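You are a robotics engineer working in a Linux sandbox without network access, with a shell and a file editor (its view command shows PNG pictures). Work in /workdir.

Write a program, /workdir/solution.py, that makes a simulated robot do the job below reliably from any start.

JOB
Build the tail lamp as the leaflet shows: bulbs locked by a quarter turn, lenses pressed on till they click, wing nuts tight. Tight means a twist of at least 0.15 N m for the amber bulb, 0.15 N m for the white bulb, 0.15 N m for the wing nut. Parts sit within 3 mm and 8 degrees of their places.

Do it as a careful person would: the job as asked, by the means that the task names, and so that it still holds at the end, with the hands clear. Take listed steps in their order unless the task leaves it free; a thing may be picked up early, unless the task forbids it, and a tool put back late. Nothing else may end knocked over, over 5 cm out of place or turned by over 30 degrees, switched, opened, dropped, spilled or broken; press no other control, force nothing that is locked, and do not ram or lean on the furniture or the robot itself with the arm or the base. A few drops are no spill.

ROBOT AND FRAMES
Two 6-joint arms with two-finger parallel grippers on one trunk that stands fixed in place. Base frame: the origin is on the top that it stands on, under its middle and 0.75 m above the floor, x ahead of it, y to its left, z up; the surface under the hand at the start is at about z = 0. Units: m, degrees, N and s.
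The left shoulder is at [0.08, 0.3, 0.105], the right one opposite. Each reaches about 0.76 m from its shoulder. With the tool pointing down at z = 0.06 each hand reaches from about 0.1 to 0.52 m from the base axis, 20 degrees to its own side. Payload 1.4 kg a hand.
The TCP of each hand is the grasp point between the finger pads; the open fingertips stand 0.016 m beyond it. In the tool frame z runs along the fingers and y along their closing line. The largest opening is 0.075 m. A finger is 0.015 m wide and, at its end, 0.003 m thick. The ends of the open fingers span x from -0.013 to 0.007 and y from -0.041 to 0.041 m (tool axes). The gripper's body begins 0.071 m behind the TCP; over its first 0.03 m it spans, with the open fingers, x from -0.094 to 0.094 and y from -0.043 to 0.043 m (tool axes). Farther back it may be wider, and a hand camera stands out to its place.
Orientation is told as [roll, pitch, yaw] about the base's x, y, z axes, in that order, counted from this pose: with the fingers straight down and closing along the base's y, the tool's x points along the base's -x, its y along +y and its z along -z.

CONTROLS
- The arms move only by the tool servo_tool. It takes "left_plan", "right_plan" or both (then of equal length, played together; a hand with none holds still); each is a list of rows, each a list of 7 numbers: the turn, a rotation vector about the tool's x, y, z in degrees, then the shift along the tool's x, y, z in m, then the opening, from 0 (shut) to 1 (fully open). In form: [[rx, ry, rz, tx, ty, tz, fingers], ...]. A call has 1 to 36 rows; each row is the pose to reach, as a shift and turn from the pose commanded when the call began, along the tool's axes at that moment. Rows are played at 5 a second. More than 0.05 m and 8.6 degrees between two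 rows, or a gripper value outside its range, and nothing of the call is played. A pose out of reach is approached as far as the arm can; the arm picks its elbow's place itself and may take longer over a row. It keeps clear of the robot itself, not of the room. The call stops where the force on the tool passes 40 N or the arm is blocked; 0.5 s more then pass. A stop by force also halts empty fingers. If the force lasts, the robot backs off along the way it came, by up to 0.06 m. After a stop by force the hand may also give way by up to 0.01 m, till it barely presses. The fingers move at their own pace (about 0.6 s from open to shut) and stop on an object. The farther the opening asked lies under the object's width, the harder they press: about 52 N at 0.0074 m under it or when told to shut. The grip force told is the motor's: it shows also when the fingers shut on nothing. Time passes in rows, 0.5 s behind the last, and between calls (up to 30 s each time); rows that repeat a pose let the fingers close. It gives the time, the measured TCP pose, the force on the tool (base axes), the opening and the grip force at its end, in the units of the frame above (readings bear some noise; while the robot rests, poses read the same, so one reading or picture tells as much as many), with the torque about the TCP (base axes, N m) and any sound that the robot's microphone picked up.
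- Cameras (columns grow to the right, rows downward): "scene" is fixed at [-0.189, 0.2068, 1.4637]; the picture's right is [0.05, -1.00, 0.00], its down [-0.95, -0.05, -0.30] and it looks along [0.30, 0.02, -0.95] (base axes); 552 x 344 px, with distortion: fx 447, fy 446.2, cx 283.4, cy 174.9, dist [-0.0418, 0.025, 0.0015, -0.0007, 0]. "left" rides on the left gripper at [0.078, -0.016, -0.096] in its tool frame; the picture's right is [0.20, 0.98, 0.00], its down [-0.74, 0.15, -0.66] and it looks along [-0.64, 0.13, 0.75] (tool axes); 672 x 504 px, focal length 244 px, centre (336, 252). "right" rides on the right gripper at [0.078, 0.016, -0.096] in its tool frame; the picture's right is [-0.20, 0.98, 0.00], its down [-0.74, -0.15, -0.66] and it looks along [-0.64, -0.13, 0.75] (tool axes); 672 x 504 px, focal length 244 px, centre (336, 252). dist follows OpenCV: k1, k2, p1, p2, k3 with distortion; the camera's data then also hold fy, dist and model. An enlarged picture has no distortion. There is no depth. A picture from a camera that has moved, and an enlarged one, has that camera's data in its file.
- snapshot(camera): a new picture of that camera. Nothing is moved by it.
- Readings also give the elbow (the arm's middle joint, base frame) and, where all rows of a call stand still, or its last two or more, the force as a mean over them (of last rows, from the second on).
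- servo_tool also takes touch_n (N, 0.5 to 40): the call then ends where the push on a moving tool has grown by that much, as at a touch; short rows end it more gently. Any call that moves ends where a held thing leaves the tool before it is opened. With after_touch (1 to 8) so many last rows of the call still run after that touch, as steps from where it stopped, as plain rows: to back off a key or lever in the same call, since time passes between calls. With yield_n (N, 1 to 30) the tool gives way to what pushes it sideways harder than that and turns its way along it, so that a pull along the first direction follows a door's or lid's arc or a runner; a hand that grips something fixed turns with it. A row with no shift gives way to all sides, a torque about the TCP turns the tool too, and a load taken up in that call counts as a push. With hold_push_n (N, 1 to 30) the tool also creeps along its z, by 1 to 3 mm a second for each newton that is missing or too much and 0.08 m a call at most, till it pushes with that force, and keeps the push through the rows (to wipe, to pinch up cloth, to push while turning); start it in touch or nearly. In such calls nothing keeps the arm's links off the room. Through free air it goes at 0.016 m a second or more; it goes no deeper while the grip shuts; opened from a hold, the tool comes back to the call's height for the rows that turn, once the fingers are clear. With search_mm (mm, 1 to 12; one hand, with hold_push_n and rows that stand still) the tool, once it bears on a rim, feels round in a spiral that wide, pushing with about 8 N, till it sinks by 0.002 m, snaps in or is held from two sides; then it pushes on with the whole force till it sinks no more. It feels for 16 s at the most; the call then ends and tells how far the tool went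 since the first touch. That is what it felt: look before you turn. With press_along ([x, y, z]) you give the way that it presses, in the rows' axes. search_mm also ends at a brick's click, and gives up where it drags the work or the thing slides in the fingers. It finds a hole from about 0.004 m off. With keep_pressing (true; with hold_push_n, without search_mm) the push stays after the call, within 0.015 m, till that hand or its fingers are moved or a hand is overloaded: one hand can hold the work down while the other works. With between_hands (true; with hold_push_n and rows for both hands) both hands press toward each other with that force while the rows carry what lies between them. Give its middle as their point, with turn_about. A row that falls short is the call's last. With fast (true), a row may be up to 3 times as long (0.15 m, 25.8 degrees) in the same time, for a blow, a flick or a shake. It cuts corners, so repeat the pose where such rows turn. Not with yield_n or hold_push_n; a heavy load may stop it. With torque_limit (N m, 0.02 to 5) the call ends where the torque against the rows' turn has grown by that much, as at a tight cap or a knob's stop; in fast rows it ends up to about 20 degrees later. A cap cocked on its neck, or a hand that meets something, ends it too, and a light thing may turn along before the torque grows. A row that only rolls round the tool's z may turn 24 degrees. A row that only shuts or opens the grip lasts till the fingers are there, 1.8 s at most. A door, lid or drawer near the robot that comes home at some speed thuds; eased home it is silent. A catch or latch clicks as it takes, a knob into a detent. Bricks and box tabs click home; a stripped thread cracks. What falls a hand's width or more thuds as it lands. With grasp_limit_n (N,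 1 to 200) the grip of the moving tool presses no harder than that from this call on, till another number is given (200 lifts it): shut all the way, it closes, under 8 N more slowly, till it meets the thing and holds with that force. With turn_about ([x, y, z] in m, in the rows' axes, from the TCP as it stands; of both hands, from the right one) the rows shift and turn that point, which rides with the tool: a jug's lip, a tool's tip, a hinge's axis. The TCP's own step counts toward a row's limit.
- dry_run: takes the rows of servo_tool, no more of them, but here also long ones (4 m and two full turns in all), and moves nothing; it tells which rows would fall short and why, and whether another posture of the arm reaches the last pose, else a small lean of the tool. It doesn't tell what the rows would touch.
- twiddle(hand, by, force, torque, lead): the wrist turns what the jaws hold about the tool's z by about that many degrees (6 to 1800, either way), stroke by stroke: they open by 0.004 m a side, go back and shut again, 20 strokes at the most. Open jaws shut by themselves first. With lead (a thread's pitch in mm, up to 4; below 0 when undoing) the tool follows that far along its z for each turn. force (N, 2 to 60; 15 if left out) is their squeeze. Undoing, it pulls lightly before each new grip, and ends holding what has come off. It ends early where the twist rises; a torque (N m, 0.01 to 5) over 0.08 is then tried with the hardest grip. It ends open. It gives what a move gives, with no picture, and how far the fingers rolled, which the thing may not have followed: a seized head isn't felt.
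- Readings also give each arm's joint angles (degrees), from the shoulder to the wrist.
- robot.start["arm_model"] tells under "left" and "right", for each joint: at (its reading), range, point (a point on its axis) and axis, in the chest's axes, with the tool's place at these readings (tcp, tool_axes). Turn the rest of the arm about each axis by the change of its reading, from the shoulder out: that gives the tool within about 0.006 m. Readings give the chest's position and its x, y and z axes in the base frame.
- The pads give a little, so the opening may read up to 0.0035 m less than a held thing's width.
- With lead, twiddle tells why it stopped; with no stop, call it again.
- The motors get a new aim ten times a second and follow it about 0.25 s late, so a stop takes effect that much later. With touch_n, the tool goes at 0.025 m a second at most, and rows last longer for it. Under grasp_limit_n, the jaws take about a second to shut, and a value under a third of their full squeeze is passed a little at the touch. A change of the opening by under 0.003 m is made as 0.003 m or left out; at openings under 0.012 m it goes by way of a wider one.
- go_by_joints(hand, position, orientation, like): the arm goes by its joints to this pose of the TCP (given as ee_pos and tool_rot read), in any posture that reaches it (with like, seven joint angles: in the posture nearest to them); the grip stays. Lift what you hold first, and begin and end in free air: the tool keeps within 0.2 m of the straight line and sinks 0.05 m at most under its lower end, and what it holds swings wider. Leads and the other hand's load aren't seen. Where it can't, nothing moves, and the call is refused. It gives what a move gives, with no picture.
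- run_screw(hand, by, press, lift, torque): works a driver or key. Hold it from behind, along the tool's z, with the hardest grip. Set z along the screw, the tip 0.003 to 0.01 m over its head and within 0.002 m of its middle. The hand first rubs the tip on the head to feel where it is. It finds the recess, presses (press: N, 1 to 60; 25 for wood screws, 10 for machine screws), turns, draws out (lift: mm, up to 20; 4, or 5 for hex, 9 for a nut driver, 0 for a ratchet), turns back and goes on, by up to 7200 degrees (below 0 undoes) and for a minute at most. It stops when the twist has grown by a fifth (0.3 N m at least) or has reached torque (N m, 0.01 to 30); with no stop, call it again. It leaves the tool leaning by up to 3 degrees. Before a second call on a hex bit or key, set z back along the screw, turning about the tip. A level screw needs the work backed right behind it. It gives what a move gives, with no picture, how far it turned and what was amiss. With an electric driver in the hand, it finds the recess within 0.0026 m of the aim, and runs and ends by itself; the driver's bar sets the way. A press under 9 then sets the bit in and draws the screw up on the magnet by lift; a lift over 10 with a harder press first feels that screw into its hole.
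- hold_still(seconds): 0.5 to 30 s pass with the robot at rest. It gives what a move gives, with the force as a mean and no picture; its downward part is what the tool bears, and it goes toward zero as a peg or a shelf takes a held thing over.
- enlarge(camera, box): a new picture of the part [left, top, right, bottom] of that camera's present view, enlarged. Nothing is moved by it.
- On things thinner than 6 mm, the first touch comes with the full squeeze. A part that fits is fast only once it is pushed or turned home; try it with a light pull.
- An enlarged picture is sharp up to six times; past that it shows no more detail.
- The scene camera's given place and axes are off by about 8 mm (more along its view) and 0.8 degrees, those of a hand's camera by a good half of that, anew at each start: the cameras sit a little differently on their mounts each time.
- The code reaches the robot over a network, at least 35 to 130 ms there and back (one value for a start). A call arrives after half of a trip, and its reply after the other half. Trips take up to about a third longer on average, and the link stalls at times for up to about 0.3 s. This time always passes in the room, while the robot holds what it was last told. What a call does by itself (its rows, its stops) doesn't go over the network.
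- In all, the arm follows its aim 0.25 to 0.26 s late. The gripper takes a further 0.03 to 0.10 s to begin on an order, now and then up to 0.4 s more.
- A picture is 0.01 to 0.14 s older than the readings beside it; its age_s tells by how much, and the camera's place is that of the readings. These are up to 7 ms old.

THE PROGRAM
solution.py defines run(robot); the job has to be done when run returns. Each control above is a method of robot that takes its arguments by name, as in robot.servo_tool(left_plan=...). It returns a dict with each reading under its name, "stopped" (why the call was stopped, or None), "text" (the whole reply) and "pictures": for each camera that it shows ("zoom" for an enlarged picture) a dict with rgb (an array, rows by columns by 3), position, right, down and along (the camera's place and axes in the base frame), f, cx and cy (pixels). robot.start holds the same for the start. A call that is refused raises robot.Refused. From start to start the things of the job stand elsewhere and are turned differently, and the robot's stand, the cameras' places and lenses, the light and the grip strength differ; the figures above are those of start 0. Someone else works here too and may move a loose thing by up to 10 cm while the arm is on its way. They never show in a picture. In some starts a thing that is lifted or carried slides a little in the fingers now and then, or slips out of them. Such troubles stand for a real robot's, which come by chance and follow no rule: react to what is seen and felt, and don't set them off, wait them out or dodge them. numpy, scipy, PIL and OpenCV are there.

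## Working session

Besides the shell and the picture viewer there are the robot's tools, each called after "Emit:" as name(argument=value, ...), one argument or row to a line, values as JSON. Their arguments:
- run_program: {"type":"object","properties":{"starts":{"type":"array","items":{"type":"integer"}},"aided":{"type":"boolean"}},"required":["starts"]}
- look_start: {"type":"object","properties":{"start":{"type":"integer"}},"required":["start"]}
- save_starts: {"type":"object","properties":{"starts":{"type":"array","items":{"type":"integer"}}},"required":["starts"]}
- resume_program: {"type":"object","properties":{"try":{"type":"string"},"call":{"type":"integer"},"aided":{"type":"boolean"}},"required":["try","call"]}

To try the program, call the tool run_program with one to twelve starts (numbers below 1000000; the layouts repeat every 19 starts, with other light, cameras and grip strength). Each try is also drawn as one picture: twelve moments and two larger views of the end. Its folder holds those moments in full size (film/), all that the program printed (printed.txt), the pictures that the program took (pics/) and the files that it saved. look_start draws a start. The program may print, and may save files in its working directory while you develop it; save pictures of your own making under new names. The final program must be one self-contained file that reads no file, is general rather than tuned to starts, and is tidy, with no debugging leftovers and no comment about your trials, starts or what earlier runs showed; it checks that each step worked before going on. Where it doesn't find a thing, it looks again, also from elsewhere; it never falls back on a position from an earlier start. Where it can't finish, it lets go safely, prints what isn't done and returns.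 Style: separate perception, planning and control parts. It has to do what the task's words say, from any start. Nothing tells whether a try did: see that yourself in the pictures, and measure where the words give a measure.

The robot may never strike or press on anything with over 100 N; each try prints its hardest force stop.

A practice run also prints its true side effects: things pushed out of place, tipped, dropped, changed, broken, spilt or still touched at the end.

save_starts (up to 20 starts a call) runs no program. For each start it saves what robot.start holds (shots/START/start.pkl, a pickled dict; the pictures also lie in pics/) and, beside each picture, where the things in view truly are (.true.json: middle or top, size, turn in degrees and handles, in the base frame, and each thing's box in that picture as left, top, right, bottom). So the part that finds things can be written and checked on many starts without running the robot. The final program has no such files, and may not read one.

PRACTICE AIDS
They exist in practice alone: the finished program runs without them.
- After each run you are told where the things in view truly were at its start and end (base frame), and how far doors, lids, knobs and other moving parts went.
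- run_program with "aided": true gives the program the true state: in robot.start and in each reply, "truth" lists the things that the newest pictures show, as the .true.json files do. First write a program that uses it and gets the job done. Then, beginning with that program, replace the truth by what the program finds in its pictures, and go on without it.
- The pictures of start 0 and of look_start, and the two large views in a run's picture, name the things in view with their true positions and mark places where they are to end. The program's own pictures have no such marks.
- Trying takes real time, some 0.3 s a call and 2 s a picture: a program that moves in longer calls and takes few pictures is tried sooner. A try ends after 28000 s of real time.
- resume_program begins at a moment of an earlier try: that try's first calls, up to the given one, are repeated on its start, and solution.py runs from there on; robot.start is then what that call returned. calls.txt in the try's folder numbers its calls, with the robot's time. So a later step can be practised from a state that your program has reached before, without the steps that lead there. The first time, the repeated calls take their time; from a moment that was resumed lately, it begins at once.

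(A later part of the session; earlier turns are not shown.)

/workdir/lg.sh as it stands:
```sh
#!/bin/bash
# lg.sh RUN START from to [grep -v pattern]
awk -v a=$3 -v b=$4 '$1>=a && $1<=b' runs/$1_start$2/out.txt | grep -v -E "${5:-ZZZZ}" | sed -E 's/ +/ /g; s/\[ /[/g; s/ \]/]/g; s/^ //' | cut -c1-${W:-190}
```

```bash
cd /workdir; cat src/i_scout.py src/h_charts.py; cat t29.py of.py t35.py
```

```text
# ======================================================================================
# Perception: what stands on the table
# ======================================================================================

# The plainest things are looked for first, since what is found no longer misleads the search for the rest.
STOCK = [GUARD, HOLDER, SEAL_REST, SEAL, LEAFLET, AMBER_LENS, RED_LENS, WHITE_LENS, REFLECTOR, REFLECTOR, REFLECTOR,
         AMBER_BULB, WHITE_BULB, WHITE_BULB, NUT, NUT]


@dataclass(eq=False)
class Shot:
    """A wide picture, and the two arms as they stood."""
    arm: object
    other: object
    view: View


class Scout:
    """Finds the housing, the other things and the unknown clutter in wide pictures, and finds things again."""

    FINE, COARSE = 0.003, 0.006
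    GONE, FOUND, SURE = 0.35, 0.55, 0.75

    def __init__(self, bench, calibration, eyes):
        self.bench, self.calibration, self.eyes = bench, calibration, eyes
        self.table = {}

    def shoot(self, arm, other):
        return Shot(copy.copy(arm), copy.copy(other), self.eyes.view(arm))

    def aim(self, shots):
        for shot in shots:
            shot.view.pose = self.calibration.camera(shot.arm.side, shot.arm.reading, shot.arm.aim)[0]

    def sight(self, shot):
        blocks = self.calibration.fixed_blocks() + arm_blocks(shot.other) + arm_blocks(shot.arm)[:1]
        return Sight(shot.view, self.table[shot.arm.side], [(np.eye(4), [piece.solid() for piece in blocks])])

    def surroundings(self):
        return apply(self.calibration.base, [(-0.1, -0.85, 0), (0.85, -0.85, 0), (0.85, 0.85, 0), (-0.1, 0.85, 0)])[:, :2]

    def top_near(self, point, reach):
        corners = cv2.intersectConvexConvex(np.float32(self.bench.top), np.float32(square(point, reach)))[1]
        return square(point, reach) if corners is None or len(corners) < 3 else corners[:, 0].astype(float)

    def find_housing(self, shots):
        """Sets the world's frame on the housing, with its cable toward -y; tells whether it was found."""
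        self.calibration.start_from(np.eye(4))
        self.aim(shots)
        self.table = {side: table_shade([shot.view for shot in shots if shot.arm.side == side]) for side in SIDES}
        sights, guesses = [self.sight(shot) for shot in shots], []
        top = Chart(sights, [], self.surroundings(), self.COARSE).table_top()
        for _ in range(3):
            guesses.append(Chart(sights, [(T, HOUSING) for T in guesses], top, self.COARSE).find(LAMP)[1])
        for guess in guesses:
            if self.calibrate(shots, inv(guess)):
                chart = Chart(sights, [], square((0, 0), 0.005), self.FINE, 0.2)
                as_it_is, turned = (chart.match(CABLE, np.eye(4), [yaw])[0] for yaw in (0, np.pi))
                return as_it_is >= turned or self.calibrate(shots, flat(0, 0, np.pi) @ self.calibration.base)
        return False

    def calibrate(self, shots, base):
        """Measures the housing in each shot, the clearest first; tells whether enough of them showed it."""
        self.calibration.start_from(base)
        left = list(shots)
        for least in (self.SURE, self.SURE, self.FOUND):
            self.aim(left)
            shown = [(len(Outline(shot.view, np.eye(4), HOUSING, [], 5).points), shot) for shot in left]
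            for count, shot in sorted(shown, key=lambda entry: -entry[0]):
                self.aim([shot])
                if count > 60 and self.eyes.anchor(copy.copy(shot.arm), shot.view, least):
                    left.remove(shot)
        self.aim(shots)
        return len(shots) - len(left) >= 4

    def confirm(self, sights, thing):
        """Fits a thing in the sights that show it best and moves it there; gives how well it fits."""
        kind, middle, solids, scene = thing.kind, thing.middle, thing.kind.looks(thing.pose), self.bench.scene(thing)
        merits = np.array([sight.merit(thing.pose, solids, scene) for sight in sights])
        shift = 3.5 * MM + kind.reach / 60
        steps = freedom((0, 0, min(0.008 / kind.reach, kind.period(thing.pose))), (shift, shift, 0))
        fits = [fit_outline([sights[index].view], thing.pose, solids, scene, steps, middle)
                for index in np.argsort(-merits)[:4] if merits[index] > 0]
        good = [fit for fit in fits if fit.score > self.FOUND]
        if good:
            step = np.average([fit.step for fit in good], 0, [(fit.count * fit.score) ** 2 for fit in good])
            thing.pose = nudged(pose(middle), step) @ pose(-middle) @ thing.pose
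        scores = sorted(fit.score * min(1, fit.count / 12) for fit in fits)[-2:]
        return np.mean(scores) if scores else 0.0

    def look_for(self, kind, sights, corners):
        """Adds the best further thing of a kind that the sights show between the corners, if there is one."""
        cell, tried = self.COARSE if kind is LEAFLET else self.FINE, []
        while len(tried) < 4 and not (tried and tried[-1][0] > self.SURE):
            scene = self.bench.scene() + [(thing.pose, kind.looks(thing.pose)) for _, thing in tried]
            match, T = Chart(sights, scene, corners, cell, min(kind.reach, 0.1)).find(kind)
            if match < 0.1:
                break
            thing = Thing(kind, T)
            tried.append((self.confirm(sights, thing), thing))
        score, thing = max(tried, key=lambda entry: entry[0], default=(0, None))
        if score < (self.SURE if kind is LEAFLET else self.FOUND):
            return None
        self.bench.things.append(thing)
        return thing

    def review(self, shot, point):
        """Measures the things round a point anew; takes those off the bench that are gone, and gives them."""
        self.eyes.anchor(shot.arm, shot.view, self.SURE)
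        sight, gone = self.sight(shot), []
        for thing in self.bench.things[1:]:
            near = not thing.fitted and thing.kind is not LEAFLET and norm(thing.middle - point) < 0.22
            if near and sight.merit(thing.pose, thing.kind.looks(thing.pose), self.bench.scene(thing)) > 6:
                if self.confirm([sight], thing) < self.GONE and thing.kind.grasps:
                    gone.append(thing)
        self.bench.things = [thing for thing in self.bench.things if thing not in gone]
        return gone

    def missing(self):
        left = list(STOCK)
        for thing in self.bench.things:
            if thing.kind in left:
                left.remove(thing.kind)
        return left

    def take_stock(self, shots):
        """Finds all that is not yet known, and keeps the rest of what is not bare table as clutter."""
        sights = [self.sight(shot) for shot in shots]
        if self.bench.top is None:
            self.bench.top = Chart(sights, self.bench.scene(), self.surroundings(), self.COARSE).table_top()
        for kind in [LEAFLET] + STOCK:
            if kind in self.missing():
                self.look_for(kind, sights, self.bench.top if kind.grasps else self.top_near((0, 0), 0.36))
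        self.bench.clutter = self.patches(Chart(sights, self.bench.scene(), self.bench.top, self.FINE, 0.05)) + self.walls()

    def patches(self, chart):
        places = np.dstack([chart.low + chart.cell * np.indices(chart.shape).transpose(1, 2, 0), np.zeros(chart.shape)])
        known = [piece.placed(thing.pose) for thing in self.bench.things for piece in thing.kind.blocks]
        cells = np.min([piece.distance(places) for piece in known + self.calibration.fixed_blocks()], 0) > 0.02
        found = [Patch(chart.within == 0, chart.low, chart.cell, 0.05)]
        for seen_at, height in ((0.006, 0.025), (0.03, 0.06), (0.06, 0.1), (0.1, 0.27)):
            cells &= (chart.layer(seen_at)[1:].sum(0) > 0.7) & (chart.within > 0)
            cells = cv2.morphologyEx(cells.astype(np.uint8), cv2.MORPH_OPEN, np.ones((3, 3), np.uint8)) > 0
            if cells.any():
                found.append(Patch(cells, chart.low, chart.cell, height))
        return found

    def walls(self):
        """Beyond the long far edges of the table there may be a wall."""
        found = []
        for a, b in zip(self.bench.top, np.roll(self.bench.top, -1, 0)):
            edge = flat(*(a + b) / 2, np.arctan2(a[0] - b[0], b[1] - a[1]))
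            if norm(b - a) > 0.3 and edge[:3, 0] @ self.calibration.base[:3, 0] > 0.5:
                found.append(block(0.2, 1.5, 0, 1.0, 0.21).placed(edge))
        return found


# ======================================================================================
# Perception: finding things by their colours in wide pictures
# ======================================================================================

# Each tint's shade against the table's: the mean and the spread of the three measures, and how unusual it is.
TINTS = {
    "table": ((0, 0, -0.03), (0.07, 0.04, 0.12), 0.0), "dark": ((0.41, 0.12, -0.3), (0.12, 0.06, 0.1), 0.5),
    "grey": ((0.32, 0.1, -0.04), (0.09, 0.05, 0.07), 0.5), "white": ((0.29, 0.12, 0.1), (0.08, 0.06, 0.04), 0.5),
    "wood": ((0.69, -0.15, -0.08), (0.1, 0.08, 0.1), 0.5), "amber": ((1.3, -0.7, -0.1), (0.3, 0.3, 0.12), 1.5),
    "yellow": ((0.52, -0.75, 0.05), (0.12, 0.2, 0.08), 1.5), "red": ((2.4, 0, -0.38), (0.55, 0.1, 0.12), 1.5),
    "other": ((0, 0, 0), (9, 9, 9), 7.0),
}
# How much each tint speaks for a material.
SUPPORT = {
    "table": {"table": 1}, "dark": {"dark": 1}, "brass": {"dark": 1, "wood": 1, "yellow": 1}, "wood": {"wood": 1},
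    "yellow": {"yellow": 1}, "amber": {"amber": 1, "yellow": 0.5, "wood": 0.2}, "red": {"red": 1},
    "white": {"white": 1, "grey": 0.5}, "rubber": {"grey": 1, "white": 0.7},
    "steel": {"grey": 1, "white": 1, "dark": 0.6}, "frosted": {"grey": 1, "white": 1},
    "paper": {"white": 1, "grey": 1, "wood": 0.6, "dark": 0.6, "amber": 0.6, "yellow": 0.6, "red": 0.6},
}
SUPPORT = np.array([[SUPPORT.get(material, {}).get(tint, 0) for tint in TINTS] for material in COLOURS], np.float32)


def table_shade(views):
    """The shade of the table in one camera's pictures: the commonest greenish one below it."""
    shades = np.vstack([shade(view.rgb[::8, ::8])[steepness(view)[::8, ::8] > 0.6] for view in views])
    green = shades[(shades[:, 0] < -0.02) & (shades[:, 1] < -0.08) & (shades[:, 2] > 1.65)]
    return np.median(green if len(green) > 100 else shades, 0)


def steepness(view):
    """For each pixel, the sine of the angle by which it looks down."""
    x, y = ((np.arange(size, dtype=np.float32) - centre) / view.focal for size, centre in zip(view.size, view.centre))
    right, down, along = view.pose[2, :3].astype(np.float32)
    return -(right * x + down * y[:, None] + along) / np.sqrt(1 + x ** 2 + y[:, None] ** 2)


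class Sight:
    """A wide picture as tints, with the weight of each pixel and the height below which known things hide it."""

    def __init__(self, view, table, robot):
        self.view = view
        offset = shade(cv2.GaussianBlur(view.rgb, (3, 3), 0.6)) - table
        misfit = [(((offset - np.float32(mean)) / np.float32(spread)) ** 2).sum(-1) / 2 + unusual
                  for mean, spread, unusual in TINTS.values()]
        self.tints = np.argmin(misfit, 0).astype(np.uint8)
        self.weight = np.clip(steepness(view) - 0.35, 0, None) * ~view.cover(robot + view.near_things(), 6)
        self.unexplained = self.hidden = None

    def merit(self, T, solids, scene):
        """How much of a body's outline the picture shows well."""
        columns, rows = np.round(Outline(self.view, T, solids, scene, 4).pixels).astype(int).T
        return self.weight[rows, columns].sum()

    def explain(self, scene):
        """Lets what known things account for pass as bare table."""
        self.unexplained, self.hidden = self.tints.copy(), np.full(self.tints.shape, -1, np.float32)
        solids = [(apply(T, solid.points)[:, 2].max(), T, solid) for T, some in scene for solid in some if solid.radius]
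        accounted = np.zeros(self.tints.shape, np.uint8)
        for top, T, solid in sorted(solids, key=lambda entry: entry[0]):
            self.view.paint(self.hidden, T, solid, top, 3)
            self.view.paint(accounted, T, solid, solid.material, 3)
        self.unexplained[SUPPORT[accounted, self.tints] > 0.4] = 0

    def lay_on(self, origin, cell, shape):
        """Tints and weights on a level grid."""
        view = self.view
        lens = np.array([(view.focal, 0, view.centre[0]), (0, view.focal, view.centre[1]), (0, 0, 1)])
        mapping = lens @ view.pose[:3, :3].T @ np.c_[EY * cell, EX * cell, origin - view.pose[:3, 3]]
        tints, weight, hidden = (cv2.warpPerspective(image, mapping, shape[::-1],
                                                     flags=cv2.INTER_NEAREST | cv2.WARP_INVERSE_MAP)
                                 for image in (self.unexplained, self.weight, self.hidden))
        return tints, weight * (hidden < origin[2] + 0.002)


def pattern(T, solids, cell, count=200):
    """Points on the lower part of a body as seen from above, and round it: x, y, z, material and weight."""
    points = np.vstack([apply(T, solid.points) for solid in solids])
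    margin = 4 * cell
    xs, ys = (np.arange(low - margin, high + margin, cell / 2) for low, high in zip(points.min(0), points.max(0)[:2]))
    grid = np.stack(np.meshgrid(xs, ys, indexing="ij"), -1)
    eye = EZ * 20
    rays = (np.c_[grid.reshape(-1, 2), np.zeros(grid[..., 0].size)] - eye) @ T[:3, :3]
    solids = [solid for solid in solids if solid.radius]
    depths = np.array([solid.depth_along(apply(inv(T), eye), rays) for solid in solids]).reshape(-1, *grid.shape[:2])
    materials = np.array([solid.material for solid in solids])[depths.argmin(0)]
    heights = eye[2] * (1 - depths.min(0))
    inside = np.isfinite(heights)
    away, nearest = distance_transform_edt(~inside, cell / 2, return_indices=True)
    table = np.dstack([grid, heights[tuple(nearest)], materials[tuple(nearest)]])
    low = table[..., 2] < 0.07
    rows, random = [], np.random.default_rng(0)
    for where, sign in ((inside, 1), ((away > 1.2 * cell) & (away < margin), -1)):
        chosen = random.permutation(table[where & low])[:count]
        rows.append(np.c_[chosen, np.full(len(chosen), sign / len(chosen))])
    return np.vstack(rows)


class Chart:
    """What some sights show of a stretch of the table: at each height, the share of each tint in each cell."""

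    def __init__(self, sights, scene, corners, cell, margin=0.0):
        self.sights, self.cell, self.layers = sights, cell, {}
        self.low = np.min(corners, 0) - margin
        self.shape = tuple(np.ceil((np.max(corners, 0) + margin - self.low) / cell).astype(int) + 1)
        self.within = np.zeros(self.shape, np.uint8)
        cv2.fillConvexPoly(self.within, np.round((corners - self.low)[:, ::-1] / cell).astype(np.int32), 1)
        for sight in sights:
            sight.explain(scene)

    def layer(self, height):
        if height not in self.layers:
            votes = np.zeros((len(TINTS), self.shape[0] * self.shape[1]), np.float32)
            for sight in self.sights:
                tints, weight = sight.lay_on(np.r_[self.low, height], self.cell, self.shape)
                votes[tints.ravel(), np.arange(tints.size)] += weight.ravel()
            self.layers[height] = (votes / (votes.sum(0) + 0.02)).reshape(-1, *self.shape)
        return self.layers[height]

    def table_top(self):
        """The corners of the table, as far as it was seen."""
        bare = cv2.erode((self.layer(0.0)[0] > 0.6).astype(np.uint8) * self.within, np.ones((5, 5), np.uint8))
        cells = np.argwhere(bare)
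        if len(cells) < 100:
            raise Trouble("the table was not seen")
        return self.low + self.cell * cells[ConvexHull(cells, qhull_options="QJ").vertices]

    def support(self, height, material, inside):
        """How much speaks for a material in each cell; round a thing, how much speaks against its ending there."""
        tints = SUPPORT[material] if inside else (SUPPORT[material] + 1 - SUPPORT[MATERIAL["table"]]) / 2
        return np.tensordot(tints, self.layer(height), 1)

    def match(self, solids, rest, yaws):
        """How well a body matches at best, in the given rest and turned by one of the yaws, and its pose there."""
        points = pattern(rest, solids, self.cell)
        pad, level = int(norm(points[:, :2]).max() / self.cell) + 2, 2 * self.cell
        keys = [(round(z / level) * level, int(material), weight > 0) for z, material, weight in points[:, 2:]]
        support = {key: np.pad(self.support(*key), pad) for key in set(keys)}
        best = (-1.0, rest)
        for yaw in yaws:
            total = self.within.astype(np.float32) * 2 - 2
            cells = np.round(apply(flat(0, 0, yaw), points[:, :3])[:, :2] / self.cell).astype(int) + pad
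            for (i, j), key, weight in zip(cells, keys, points[:, 4]):
                cv2.scaleAdd(support[key][i:i + self.shape[0], j:j + self.shape[1]], weight, total, total)
            if total.max() > best[0]:
                at = self.low + self.cell * np.array(np.unravel_index(total.argmax(), self.shape))
                best = (float(total.max()), flat(*at, yaw) @ rest)
        return best

    def find(self, kind):
        """The best match of a kind in any of its rests."""
        matches = []
        for rest in kind.rests:
            period = kind.period(rest)
            yaws = np.linspace(0, period, int(period * (kind.reach + 0.01) / (2 * self.cell)) + 1, endpoint=False)
            matches.append(self.match(kind.front or kind.looks(rest), rest, yaws))
        return max(matches, key=lambda match: match[0])
from of import *
ims=[]
for s in map(int,sys.argv[1:]) if sys.argv[1:] else ALL:
    d,cal,bench,scout,shots=offline(s);t=time.time();ok=scout.find_housing(shots);t1=time.time();H=truth_housing(d['truth'])
    log=[];c0=scout.confirm
    def cf(S,th): r=c0(S,th);log.append((th,r));return r
    scout.confirm=cf;scout.take_stock(shots);tr=things_from_truth(d['truth'],H);save_layout(s,cal,bench)
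    err=[min([norm((t.middle-th.middle)[:2]) for t in tr if t.kind is th.kind] or [0])*1e3 for th in bench.things if th.kind.grasps]
    print(s,ok,len(cal.sightings),(difference(cal.base,inv(H))*K6)[2:5],'t',round(t1-t),round(time.time()-t1),'missing',[k.name for k in scout.missing()],'err',np.round(err).astype(int))
    print('    weak',[(th.kind.name,round(float(r),2)) for th,r in log if th in bench.things and r<.75],'false',[(th.kind.name,round(float(r),2)) for th,r in log if th not in bench.things and r>.4],flush=True)
    ims.append(plot(cal,bench))
import os;grid(ims,3,os.environ.get("O","/workdir/tmp/a.png"))
"""offline job from a recorded survey"""
from sv import *
class NoRobot: start=None
def blank_arm(cal,side,reading,aim=None,width=.075):
    a=Arm.__new__(Arm);a.side,a.calibration,a.reading,a.aim,a.width,a.opening,a.load,a.correction=side,cal,reading,reading if aim is None else aim,width,width,None,np.eye(4);return a
def offline(s):
    d=survey(s);cal=Calibration(FEET);cal.fingertips=d['tips'];cal.solve();bench=Bench();eyes=Eyes(None,bench,cal);scout=Scout(bench,cal,eyes)
    shots=[Shot(blank_arm(cal,v['side'],v['reading'],v['aim'],v['width']),blank_arm(cal,SIDES[1-SIDES.index(v['side'])],v['other']),mkview(cal,v)) for v in d['views']]
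    return d,cal,bench,scout,shots
KN={k.name:k for k in STOCK+[LAMP]}
def save_layout(s,cal,bench): pickle.dump(dict(cal=cal.__dict__,things=[(t.kind.name,t.pose) for t in bench.things],top=bench.top,clutter=[(type(c).__name__,c.__dict__) for c in bench.clutter]),open(f'/workdir/tmp/lay{s}.pkl','wb'))
def load_layout(s):
    d=pickle.load(open(f'/workdir/tmp/lay{s}.pkl','rb'));cal=Calibration(FEET);cal.__dict__.update(d['cal']);bench=Bench();bench.things+=[Thing(KN[n],T) for n,T in d['things'][1:]];bench.top=d['top']
    for n,v in d['clutter']:
        c=globals()[n].__new__(globals()[n]);c.__dict__.update(v);bench.clutter.append(c)
    arms={k:blank_arm(cal,k,perch(0,.17,.195,15*DEG)) for k in SIDES};return cal,bench,arms
def plot(cal,bench,c=.003,extra=()):
    xs,ys=np.arange(.45,-.42,-c),np.arange(.62,-.8,-c);im=np.full((len(xs),len(ys),3),235,np.uint8)
    def lay(blocks,z,col):
        P=np.stack(np.broadcast_arrays(xs[:,None],ys[None],z),-1)
        if blocks: im[np.min([b.distance(P) for b in blocks],0)<.0015]=col
    for z,col in((.01,(190,190,255)),(.04,(130,130,255)),(.1,(70,70,200)),(.5,(0,0,90))): lay(bench.clutter,z,col)
    lay(cal.fixed_blocks(),.005,(0,0,0))
    for t in bench.things:
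        for so in t.kind.looks(t.pose):
            if so.radius:
                p=apply(t.pose,so.points);cv2.fillConvexPoly(im,np.round(cv2.convexHull(np.c_[(.62-p[:,1])/c,(.45-p[:,0])/c].astype(np.float32))).astype(np.int32),[int(v*.85) for v in list(COLOURS.values())[so.material]])
    for p in extra: cv2.circle(im,(int((.62-p[1])/c),int((.45-p[0])/c)),2,(255,0,255),-1)
    return im
from of import *
def simulate(cal,bench,arms):
    pl=Planner(bench,cal,arms);out=[];bad=[]
    for seat in SEATS:
        o=''
        for k in range(8):
            try: m=pl.next_move(seat,[])
            except Trouble as e:
                part=bench.loose(seat.kind)[0];bad.append((str(e),np.round(part.middle*1e3).tolist(),round(yaw_of(part.pose)/DEG)));o+='XXX';break
            part=m.part;o+=('' if part.kind is seat.kind else '['+part.kind.name+']')+m.arm.side[0]
            if isinstance(m,Shove): o+='SHOVE ';part.pose=shifted(part.pose,m.way*.8);continue
            o+=f"{[x is m.grasp for x in part.kind.grasps].index(True)} "
            if m.final: break
            part.pose=part.kind.settled(m.target)
        else: bad.append(('loop',seat.kind.name));part=bench.loose(seat.kind)[0]
        part.pose=flat(0,seat.y,0,seat.home);part.fitted=True
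        if part.kind.turning_grasps:
            try: a,w=pl.stroke(part,(180 if part.kind is NUT else 120)*DEG);o+=f'<{a.side[0]}{len(w)*7.5-7.5:.0f}>'
            except Trouble as e: o+='<XXX>';bad.append((str(e),))
        out.append(o.strip())
    return out,bad
if __name__=='__main__':
  for s in map(int,sys.argv[1:]) if sys.argv[1:] else ALL:
    t=time.time();out,bad=simulate(*load_layout(s))
    print(s,round(time.time()-t),'|'.join(out));[print('      ',b) for b in bad];sys.stdout.flush()
```

```bash
cd /workdir; W=150 ./lg.sh 031 44 1207 1240 'fit (hous|refl|seal|bulb|white|amber|red|guard)|ST |settle' | head -34; python3 show.py 031 44 3 .6 1210-1232
```

```text
1207 1738.3 fit wing_nut 151 0.83 [0.06 -0.12 -0.44 0.1 -0.32 -0.69]
1207 1738.3 next_move -> HOP wing nut[-103 -115 6] right g15 final=False cost 14.6 to [81. -47. -47. -105. 129. 6.] q [18. 4. 127. 50. 0. 95.]
1207 1738.3 >> perform HOP wing nut[-103 -115 6] right g15 final=False cost 14.6 to [81. -47. -47. -105. 129. 6.] q [18. 4. 127. 50. 0. 95.] wing nut 
1210 1743.7 fit wing_nut 145 0.81 [0.01 -0.08 -0.53 -0.02 0.2 -0.48]
1212 1746.8 come_down right wing nut[-103 -115 6] . 0.046 -> None
1213 1748.6 close_on right wing nut[-103 -115 6] . 40 -> None
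1217 1757.3 fit wing_nut 126 0.77 [-0.2 0.37 -0.01 0.27 -0.13 0.28]
1217 1757.3 fit wing_nut 126 0.85 [-1.54 2.74 -0.04 -1.1 -0.64 1.84]
1219 1761.3 sink right 0.005 . -> 0.003899
1222 1765.8 put_down right . -> None
1222 1765.8 perform -> False
1222 1765.8 next_move -> HOP wing nut[-115 123 6] right g11 final=False cost 8.0 to [21. 6. 30. -184. -2. 2.] q [78. -11. 143. 19. -0. 3.]
1222 1765.8 >> examine HOP wing nut[-115 123 6] right g11 final=False cost 8.0 to [21. 6. 30. -184. -2. 2.] q [78. -11. 143. 19. -0. 3.]
1224 1768.2 fit wing_nut 33 0.67 [0. 0. -5.99 0.06 -1.51 0.]
1224 1768.2 review . . -> ()
1225 1768.2 fit wing_nut 146 0.41 [0.03 -0.06 -1.54 0.91 -1.1 -1.36]
1225 1768.2 >> search wing nut .
1229 1775.0 fit wing_nut 24 0.75 [0. 0. 3.73 0.3 -1.63 0.]
1229 1775.0 fit wing_nut 20 0.85 [0. 0. -7.12 0.4 -0.76 0.]
1229 1775.0 look_for wing nut (. .) . -> wing nut[-115 120 7]
1229 1775.0 search -> True
1229 1775.0 next_move -> HOP wing nut[-115 120 7] right g11 final=False cost 8.0 to [21. 6. 30. -184. -2. 2.] q [78. -12. 143. 19. -2. 6.]
1229 1775.0 >> examine HOP wing nut[-115 120 7] right g11 final=False cost 8.0 to [21. 6. 30. -184. -2. 2.] q [78. -12. 143. 19. -2. 6.]
1231 1780.9 fit wing_nut 33 0.61 [0. 0. -3.4 -0.14 1.44 0.]
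1231 1780.9 review . . -> ()
1232 1780.9 fit wing_nut 147 0.42 [0.03 -0.12 0.05 0.76 -0.17 -1.23]
1232 1780.9 >> search wing nut .
1236 1787.8 fit wing_nut 23 0.74 [0. 0. 6.04 0.25 -1.06 0.]
1236 1787.8 fit wing_nut 20 0.8 [0. 0. -6.51 0.32 -0.85 0.]
1236 1787.8 look_for wing nut (. .) . -> wing nut[-114 120 7]
1236 1787.8 search -> True
1236 1787.8 next_move -> HOP wing nut[-114 120 7] right g11 final=False cost 8.0 to [21. 6. 30. -184. -2. 2.] q [77. -12. 143. 19. -1. 4.]
1236 1787.8 >> examine HOP wing nut[-114 120 7] right g11 final=False cost 8.0 to [21. 6. 30. -184. -2. 2.] q [77. -12. 143. 19. -1. 4.]
1238 1793.7 fit wing_nut 33 0.7 [0. 0. -4.88 -0.04 1.21 0.]
7
```

View /workdir/tmp/a.png

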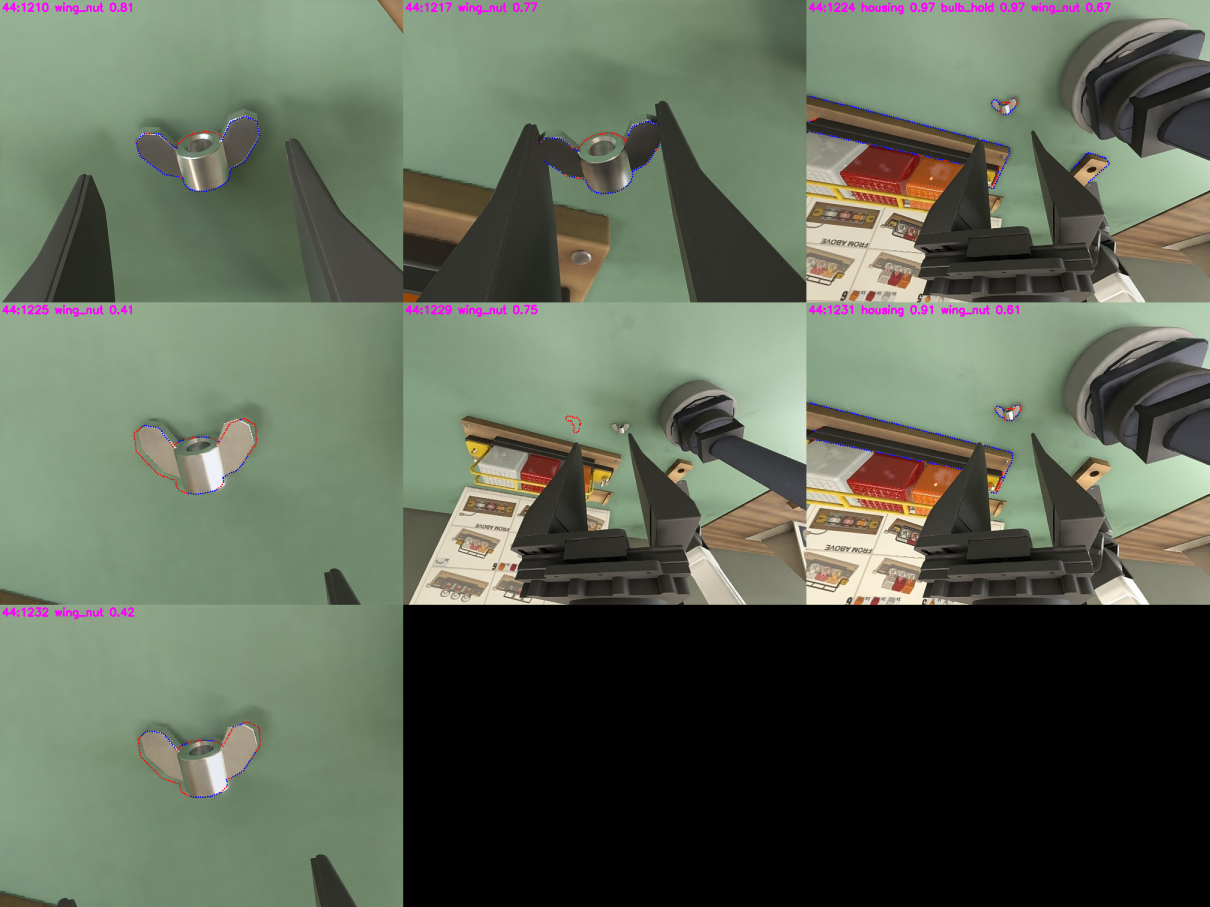

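```bash
cd /workdir && wc -l src/*.py && cat src/a_geometry.py src/b_kinematics.py src/c_solids.py
```

```text
   113 src/a_geometry.py
    69 src/b_kinematics.py
   134 src/c_solids.py
   339 src/d_models.py
   262 src/e_outline.py
   120 src/f_calibration.py
   110 src/g_eyes.py
   159 src/h_charts.py
   157 src/i_scout.py
    93 src/k_paths.py
   262 src/l_routes.py
   206 src/m_arm.py
   142 src/n_hands.py
   155 src/o_fitter.py
   193 src/z_job.py
  2514 total
"""Builds the tail lamp of the leaflet with two soft arms and their hand cameras.

The file has five parts: geometry and models, perception, planning, control and the job's steps.
Lengths are in metres and angles in radians; a pose is a 4 x 4 matrix.
"""
import copy
import heapq
import itertools
from dataclasses import dataclass, field

import cv2
import numpy as np
from scipy.ndimage import distance_transform_edt
from scipy.spatial import ConvexHull
from scipy.spatial.transform import Rotation

# ======================================================================================
# Geometry
# ======================================================================================

MM = 1e-3
DEG = np.pi / 180
EX, EY, EZ = np.eye(3)
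TOOL_DOWN = np.diag([-1.0, 1.0, -1.0])
SIDES = ("left", "right")


class Trouble(Exception):
    """A step did not work out."""


def pose(position=(0, 0, 0), axes=None):
    T = np.eye(4)
    T[:3, 3] = position
    if axes is not None:
        T[:3, :3] = axes
    return T


def rot(vector):
    return cv2.Rodrigues(np.asarray(vector, float))[0]


def rotvec(axes):
    return Rotation.from_matrix(axes[..., :3, :3]).as_rotvec()


def flat(x, y, yaw=0.0, z=0.0):
    return pose((x, y, z), rot(EZ * yaw))


def yaw_of(T):
    return np.arctan2(T[1, 0], T[0, 0])


def inv(T):
    return pose(-T[:3, :3].T @ T[:3, 3], T[:3, :3].T)


def apply(T, points):
    return np.asarray(points) @ T[:3, :3].T + T[:3, 3]


def shifted(T, shift):
    return pose(T[:3, 3] + shift, T[:3, :3])


def nudged(T, step):
    """T turned about its own origin by step[:3] and shifted by step[3:], both in the outer axes."""
    return pose(T[:3, 3] + step[3:], rot(step[:3]) @ T[:3, :3])


def difference(goal, T):
    """The step that nudges T to goal."""
    return np.r_[rotvec(goal[:3, :3] @ T[:3, :3].T), goal[:3, 3] - T[:3, 3]]


def lever(arm):
    """Turns a step about one point into the same step about a point that lies so far from it."""
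    A = np.eye(6)
    A[3:, :3] = np.cross(np.eye(3), arm).T
    return A


def norm(vector):
    return np.linalg.norm(vector, axis=-1)


def unit(vector):
    return vector / norm(vector)[..., None]


def wrap(angle, period=2 * np.pi):
    return (angle + period / 2) % period - period / 2


def tilt_of(T):
    return np.arccos(np.clip(T[2, 2], -1, 1))


def square(centre, half):
    return np.asarray(centre)[:2] + half * np.array([(-1, -1), (1, -1), (1, 1), (-1, 1)])


def axis_turns(axis, angles):
    """Rotation matrices about the x, y or z axis (0, 1, 2) for an array of angles."""
    i, j = (axis + 1) % 3, (axis + 2) % 3
    R = np.zeros(np.shape(angles) + (3, 3))
    R[..., axis, axis] = 1
    R[..., i, i] = R[..., j, j] = np.cos(angles)
    R[..., j, i] = np.sin(angles)
    R[..., i, j] = -R[..., j, i]
    return R


# ======================================================================================
# The arms' kinematics
# ======================================================================================

SHOULDER = np.array([0.02, 0.0, 0.105])
UPPER_ARM = np.array([0.0, 0.0, 0.264])
FOREARM = np.array([0.245, 0.0, 0.06])
WRIST = np.array([0.0, 0.0, -0.074])
TOOL = np.array([0.044, 0.0, 0.1662])
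JOINT_LOW = np.array([-148, -88, 2, -88, -88, -118]) * DEG
JOINT_HIGH = np.array([148, 118, 175, 88, 88, 118]) * DEG
JOINT_SIGN = {"left": np.array([-1, 1, 1, 1, 1, -1]), "right": np.array([1, 1, 1, 1, -1, 1])}
JOINT_ZERO = np.array([0, 0, 0, 0, 90, 0])
MOUNT = {
    "left": pose((0.0781, -0.0164, -0.096), rot(EZ * -11.7 * DEG) @ rot(EY * -41.05 * DEG) @ rot(EZ * 90 * DEG)),
    "right": pose((0.0781, 0.016, -0.0955), rot(EZ * 11.7 * DEG) @ rot(EY * -41.05 * DEG) @ rot(EZ * 90 * DEG)),
}


def chain(q):
    """Tool poses, joint points and joint axes for joint angles q (..., 6), in the frame of the arm's foot."""
    q = np.asarray(q, float)
    swing = axis_turns(2, q[..., 0])
    upper = swing @ axis_turns(1, q[..., 1])
    fore = upper @ axis_turns(1, q[..., 2] - np.pi / 2)
    hand = fore @ axis_turns(1, q[..., 3] - np.pi / 2)
    tool = hand @ axis_turns(0, q[..., 4]) @ TOOL_DOWN @ axis_turns(2, q[..., 5])
    shoulder = swing @ SHOULDER
    elbow = shoulder + upper @ UPPER_ARM
    bend = elbow + fore @ FOREARM
    wrist = bend + hand @ WRIST
    T = np.zeros(q.shape[:-1] + (4, 4))
    T[..., :3, :3], T[..., :3, 3], T[..., 3, 3] = tool, wrist + tool @ TOOL, 1
    across = swing[..., 1]
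    points = np.stack([0 * shoulder, shoulder, elbow, bend, wrist, wrist], -2)
    axes = np.stack([swing[..., 2], across, across, across, hand[..., 0], tool[..., 2]], -2)
    return T, points, axes


def solve_chain(T):
    """Joint angles (..., 6) for tool poses in the frame of the arm's foot; NaN where too far."""
    wrist = T[..., :3, 3] - T[..., :3, :3] @ TOOL
    swing = np.arctan2(wrist[..., 1], wrist[..., 0])
    M = axis_turns(2, -swing) @ T[..., :3, :3] @ TOOL_DOWN
    pitch = np.arctan2(M[..., 0, 2], M[..., 2, 2])
    lean = -np.arcsin(np.clip(M[..., 1, 2], -1, 1))
    roll = -np.arctan2(M[..., 1, 0], M[..., 1, 1])
    r = norm(wrist[..., :2]) - SHOULDER[0] - WRIST[2] * np.sin(pitch)
    z = wrist[..., 2] - SHOULDER[2] - WRIST[2] * np.cos(pitch)
    a, b = UPPER_ARM[2], norm(FOREARM)
    cosine = (r * r + z * z - a * a - b * b) / (2 * a * b)
    fold = np.arccos(np.where(np.abs(cosine) < 1, cosine, np.nan))
    shoulder = np.arctan2(r, z) - np.arctan2(b * np.sin(fold), a + b * np.cos(fold))
    elbow = fold + np.arctan2(FOREARM[2], FOREARM[0])
    return np.stack([swing, shoulder, elbow, pitch + np.pi - shoulder - elbow, lean, roll], -1)


def joint_room(q):
    """How far joint angles are from the nearest end of a range; negative beyond it or out of reach."""
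    return np.nan_to_num(np.minimum(q - JOINT_LOW, JOINT_HIGH - q).min(-1), nan=-1.0)


def jacobian(q, point=None):
    """Turn and shift (6 x 6) of a point riding with the tool per radian of each joint, in the foot's frame."""
    T, points, axes = chain(q)
    at = T[:3, 3] if point is None else apply(T, point)
    return np.vstack([axes.T, np.cross(axes, at - points).T])


# ======================================================================================
# Solids: convex pieces for the pictures, blocks and balls for keeping clear
# ======================================================================================

COLOURS = {
    "table": (125, 160, 125), "wood": (175, 130, 85), "dark": (72, 66, 66), "brass": (125, 100, 40),
    "yellow": (235, 190, 50), "white": (230, 225, 210), "amber": (230, 125, 25), "red": (160, 25, 25),
    "rubber": (175, 172, 165), "steel": (190, 185, 175), "finger": (58, 56, 54), "paper": (235, 222, 200),
    "frosted": (160, 180, 155), "unknown": (128, 128, 128),
}
MATERIAL = {name: index for index, name in enumerate(COLOURS)}
VARIED = [MATERIAL[name] for name in ("brass", "steel", "paper", "unknown")]


class Solid:
    """The convex hull of some points. Only the outlines of traced solids are sought in pictures."""

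    def __init__(self, points, material, traced=True):
        hull = ConvexHull(points)
        self.points = np.asarray(points, float)
        self.planes = np.unique(np.round(hull.equations, 6), axis=0).astype(np.float32)
        self.centre = (self.points.min(0) + self.points.max(0)) / 2
        self.radius = norm(self.points - self.centre).max()
        self.material, self.traced = MATERIAL[material], traced

    def depth_along(self, origin, rays):
        """Where each ray enters the solid, in lengths of the ray; infinite for a miss."""
        height = self.planes[:, :3] @ origin + self.planes[:, 3]
        slope = rays @ self.planes[:, :3].T
        at = -height / np.where(np.abs(slope) < 1e-9, 1e-9, slope)
        enter = np.where(slope <= -1e-9, at, -np.inf).max(1)
        leave = np.where(slope > -1e-9, at, np.inf).min(1)
        return np.where((enter < leave) & (enter > 0), enter, np.inf)


class Rim:
    """A round edge of a shiny part. It hides nothing, and shows where its face (outward, upward) is toward the eye."""

    radius, material, traced = 0.0, MATERIAL["steel"], True

    def __init__(self, radius, height, face=(0, 1), y=0.0):
        self.points = lathe([(radius, height)], y=y, sides=48)
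        self.centre = self.points.mean(0)
        self.faces = face[0] * unit(self.points - self.centre) + face[1] * EZ


def prism(outline, low, high):
    return np.array([(x, y, z) for z in (low, high) for x, y in outline])


def slab(half_x, half_y, low, high, x=0.0, y=0.0, corner=0.0):
    turns = np.array([0, 30, 60, 90] if corner else [0]) * DEG
    return prism([(x + i * (half_x - corner + corner * np.cos(a)), y + j * (half_y - corner + corner * np.sin(a)))
                  for i in (-1, 1) for j in (-1, 1) for a in turns], low, high)


def bevelled(half_x, half_y, low, high, bevel=MM):
    return np.vstack([slab(half_x, half_y - bevel, low + bevel, high - bevel),
                      slab(half_x - bevel, half_y, low + bevel, high - bevel),
                      slab(half_x - bevel, half_y - bevel, low, high)])


def lathe(profile, x=0.0, y=0.0, sides=24):
    """Rings of (radius, height) round an upright axis."""
    turns = np.arange(sides) * 2 * np.pi / sides
    ring = np.c_[np.cos(turns), np.sin(turns)] * (1 + (np.pi / sides) ** 2 / 3)
    return np.vstack([np.c_[ring * radius + (x, y), np.full(sides, z)] for radius, z in profile])


def frame_along(start, end):
    """A pose at start whose z points to end."""
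    z = unit(np.subtract(end, start, dtype=float))
    x = unit(np.cross(EY if abs(z[1]) < 0.9 else EZ, z))
    return pose(start, np.c_[x, np.cross(z, x), z])


def rod(start, end, radius):
    length = norm(np.subtract(end, start))
    return apply(frame_along(start, end), lathe([(radius, 0), (radius, length)], sides=10))


@dataclass
class Block:
    """A box whose upright edges may be rounded, as far as to a cylinder."""
    pose: np.ndarray
    half: tuple
    corner: float = 0.0

    def placed(self, T):
        return Block(T @ self.pose, self.half, self.corner)

    def solid(self):
        return Solid(apply(self.pose, slab(*self.half[:2], -self.half[2], self.half[2], corner=0.99 * self.corner)),
                     "unknown")

    def distance(self, points):
        beyond = np.abs((points - self.pose[:3, 3]) @ self.pose[:3, :3]) - self.half
        x, y = beyond[..., 0] + self.corner, beyond[..., 1] + self.corner
        aside = np.hypot(np.maximum(x, 0), np.maximum(y, 0)) + np.minimum(np.maximum(x, y), 0) - self.corner
        above = beyond[..., 2]
        return np.hypot(np.maximum(aside, 0), np.maximum(above, 0)) + np.minimum(np.maximum(aside, above), 0)


class Patch:
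    """Cells of a grid on the table on which something of a certain height stands."""

    def __init__(self, cells, low, cell, height):
        self.aside, self.low, self.cell, self.height = distance_transform_edt(~cells, cell) - cell / 2, low, cell, height
        self.pose, self.half = np.eye(4), (10.0, 10.0, height)

    def distance(self, points):
        at = np.clip(np.round((points[..., :2] - self.low) / self.cell).astype(int), 0, np.array(self.aside.shape) - 1)
        return np.hypot(np.maximum(self.aside[at[..., 0], at[..., 1]], 0), np.maximum(points[..., 2] - self.height, 0))


def block(half_x, half_y, low, high, x=0.0, y=0.0, corner=0.0):
    return Block(pose((x, y, (low + high) / 2)), (half_x, half_y, (high - low) / 2), corner)


def post(radius, low, high, x=0.0, y=0.0):
    return block(radius, radius, low, high, x, y, radius)


def beam(start, end, radius):
    half = norm(np.subtract(end, start)) / 2
    return Block(frame_along(start, end) @ pose(EZ * half), (radius, radius, half + radius / 2), radius)


def beads(start, end, radius, pitch):
    """Balls (x, y, z, radius) in a row."""
    count = int(np.ceil(norm(np.subtract(end, start)) / pitch)) + 1
    return np.c_[np.linspace(start, end, count), np.full(count, radius)]
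```

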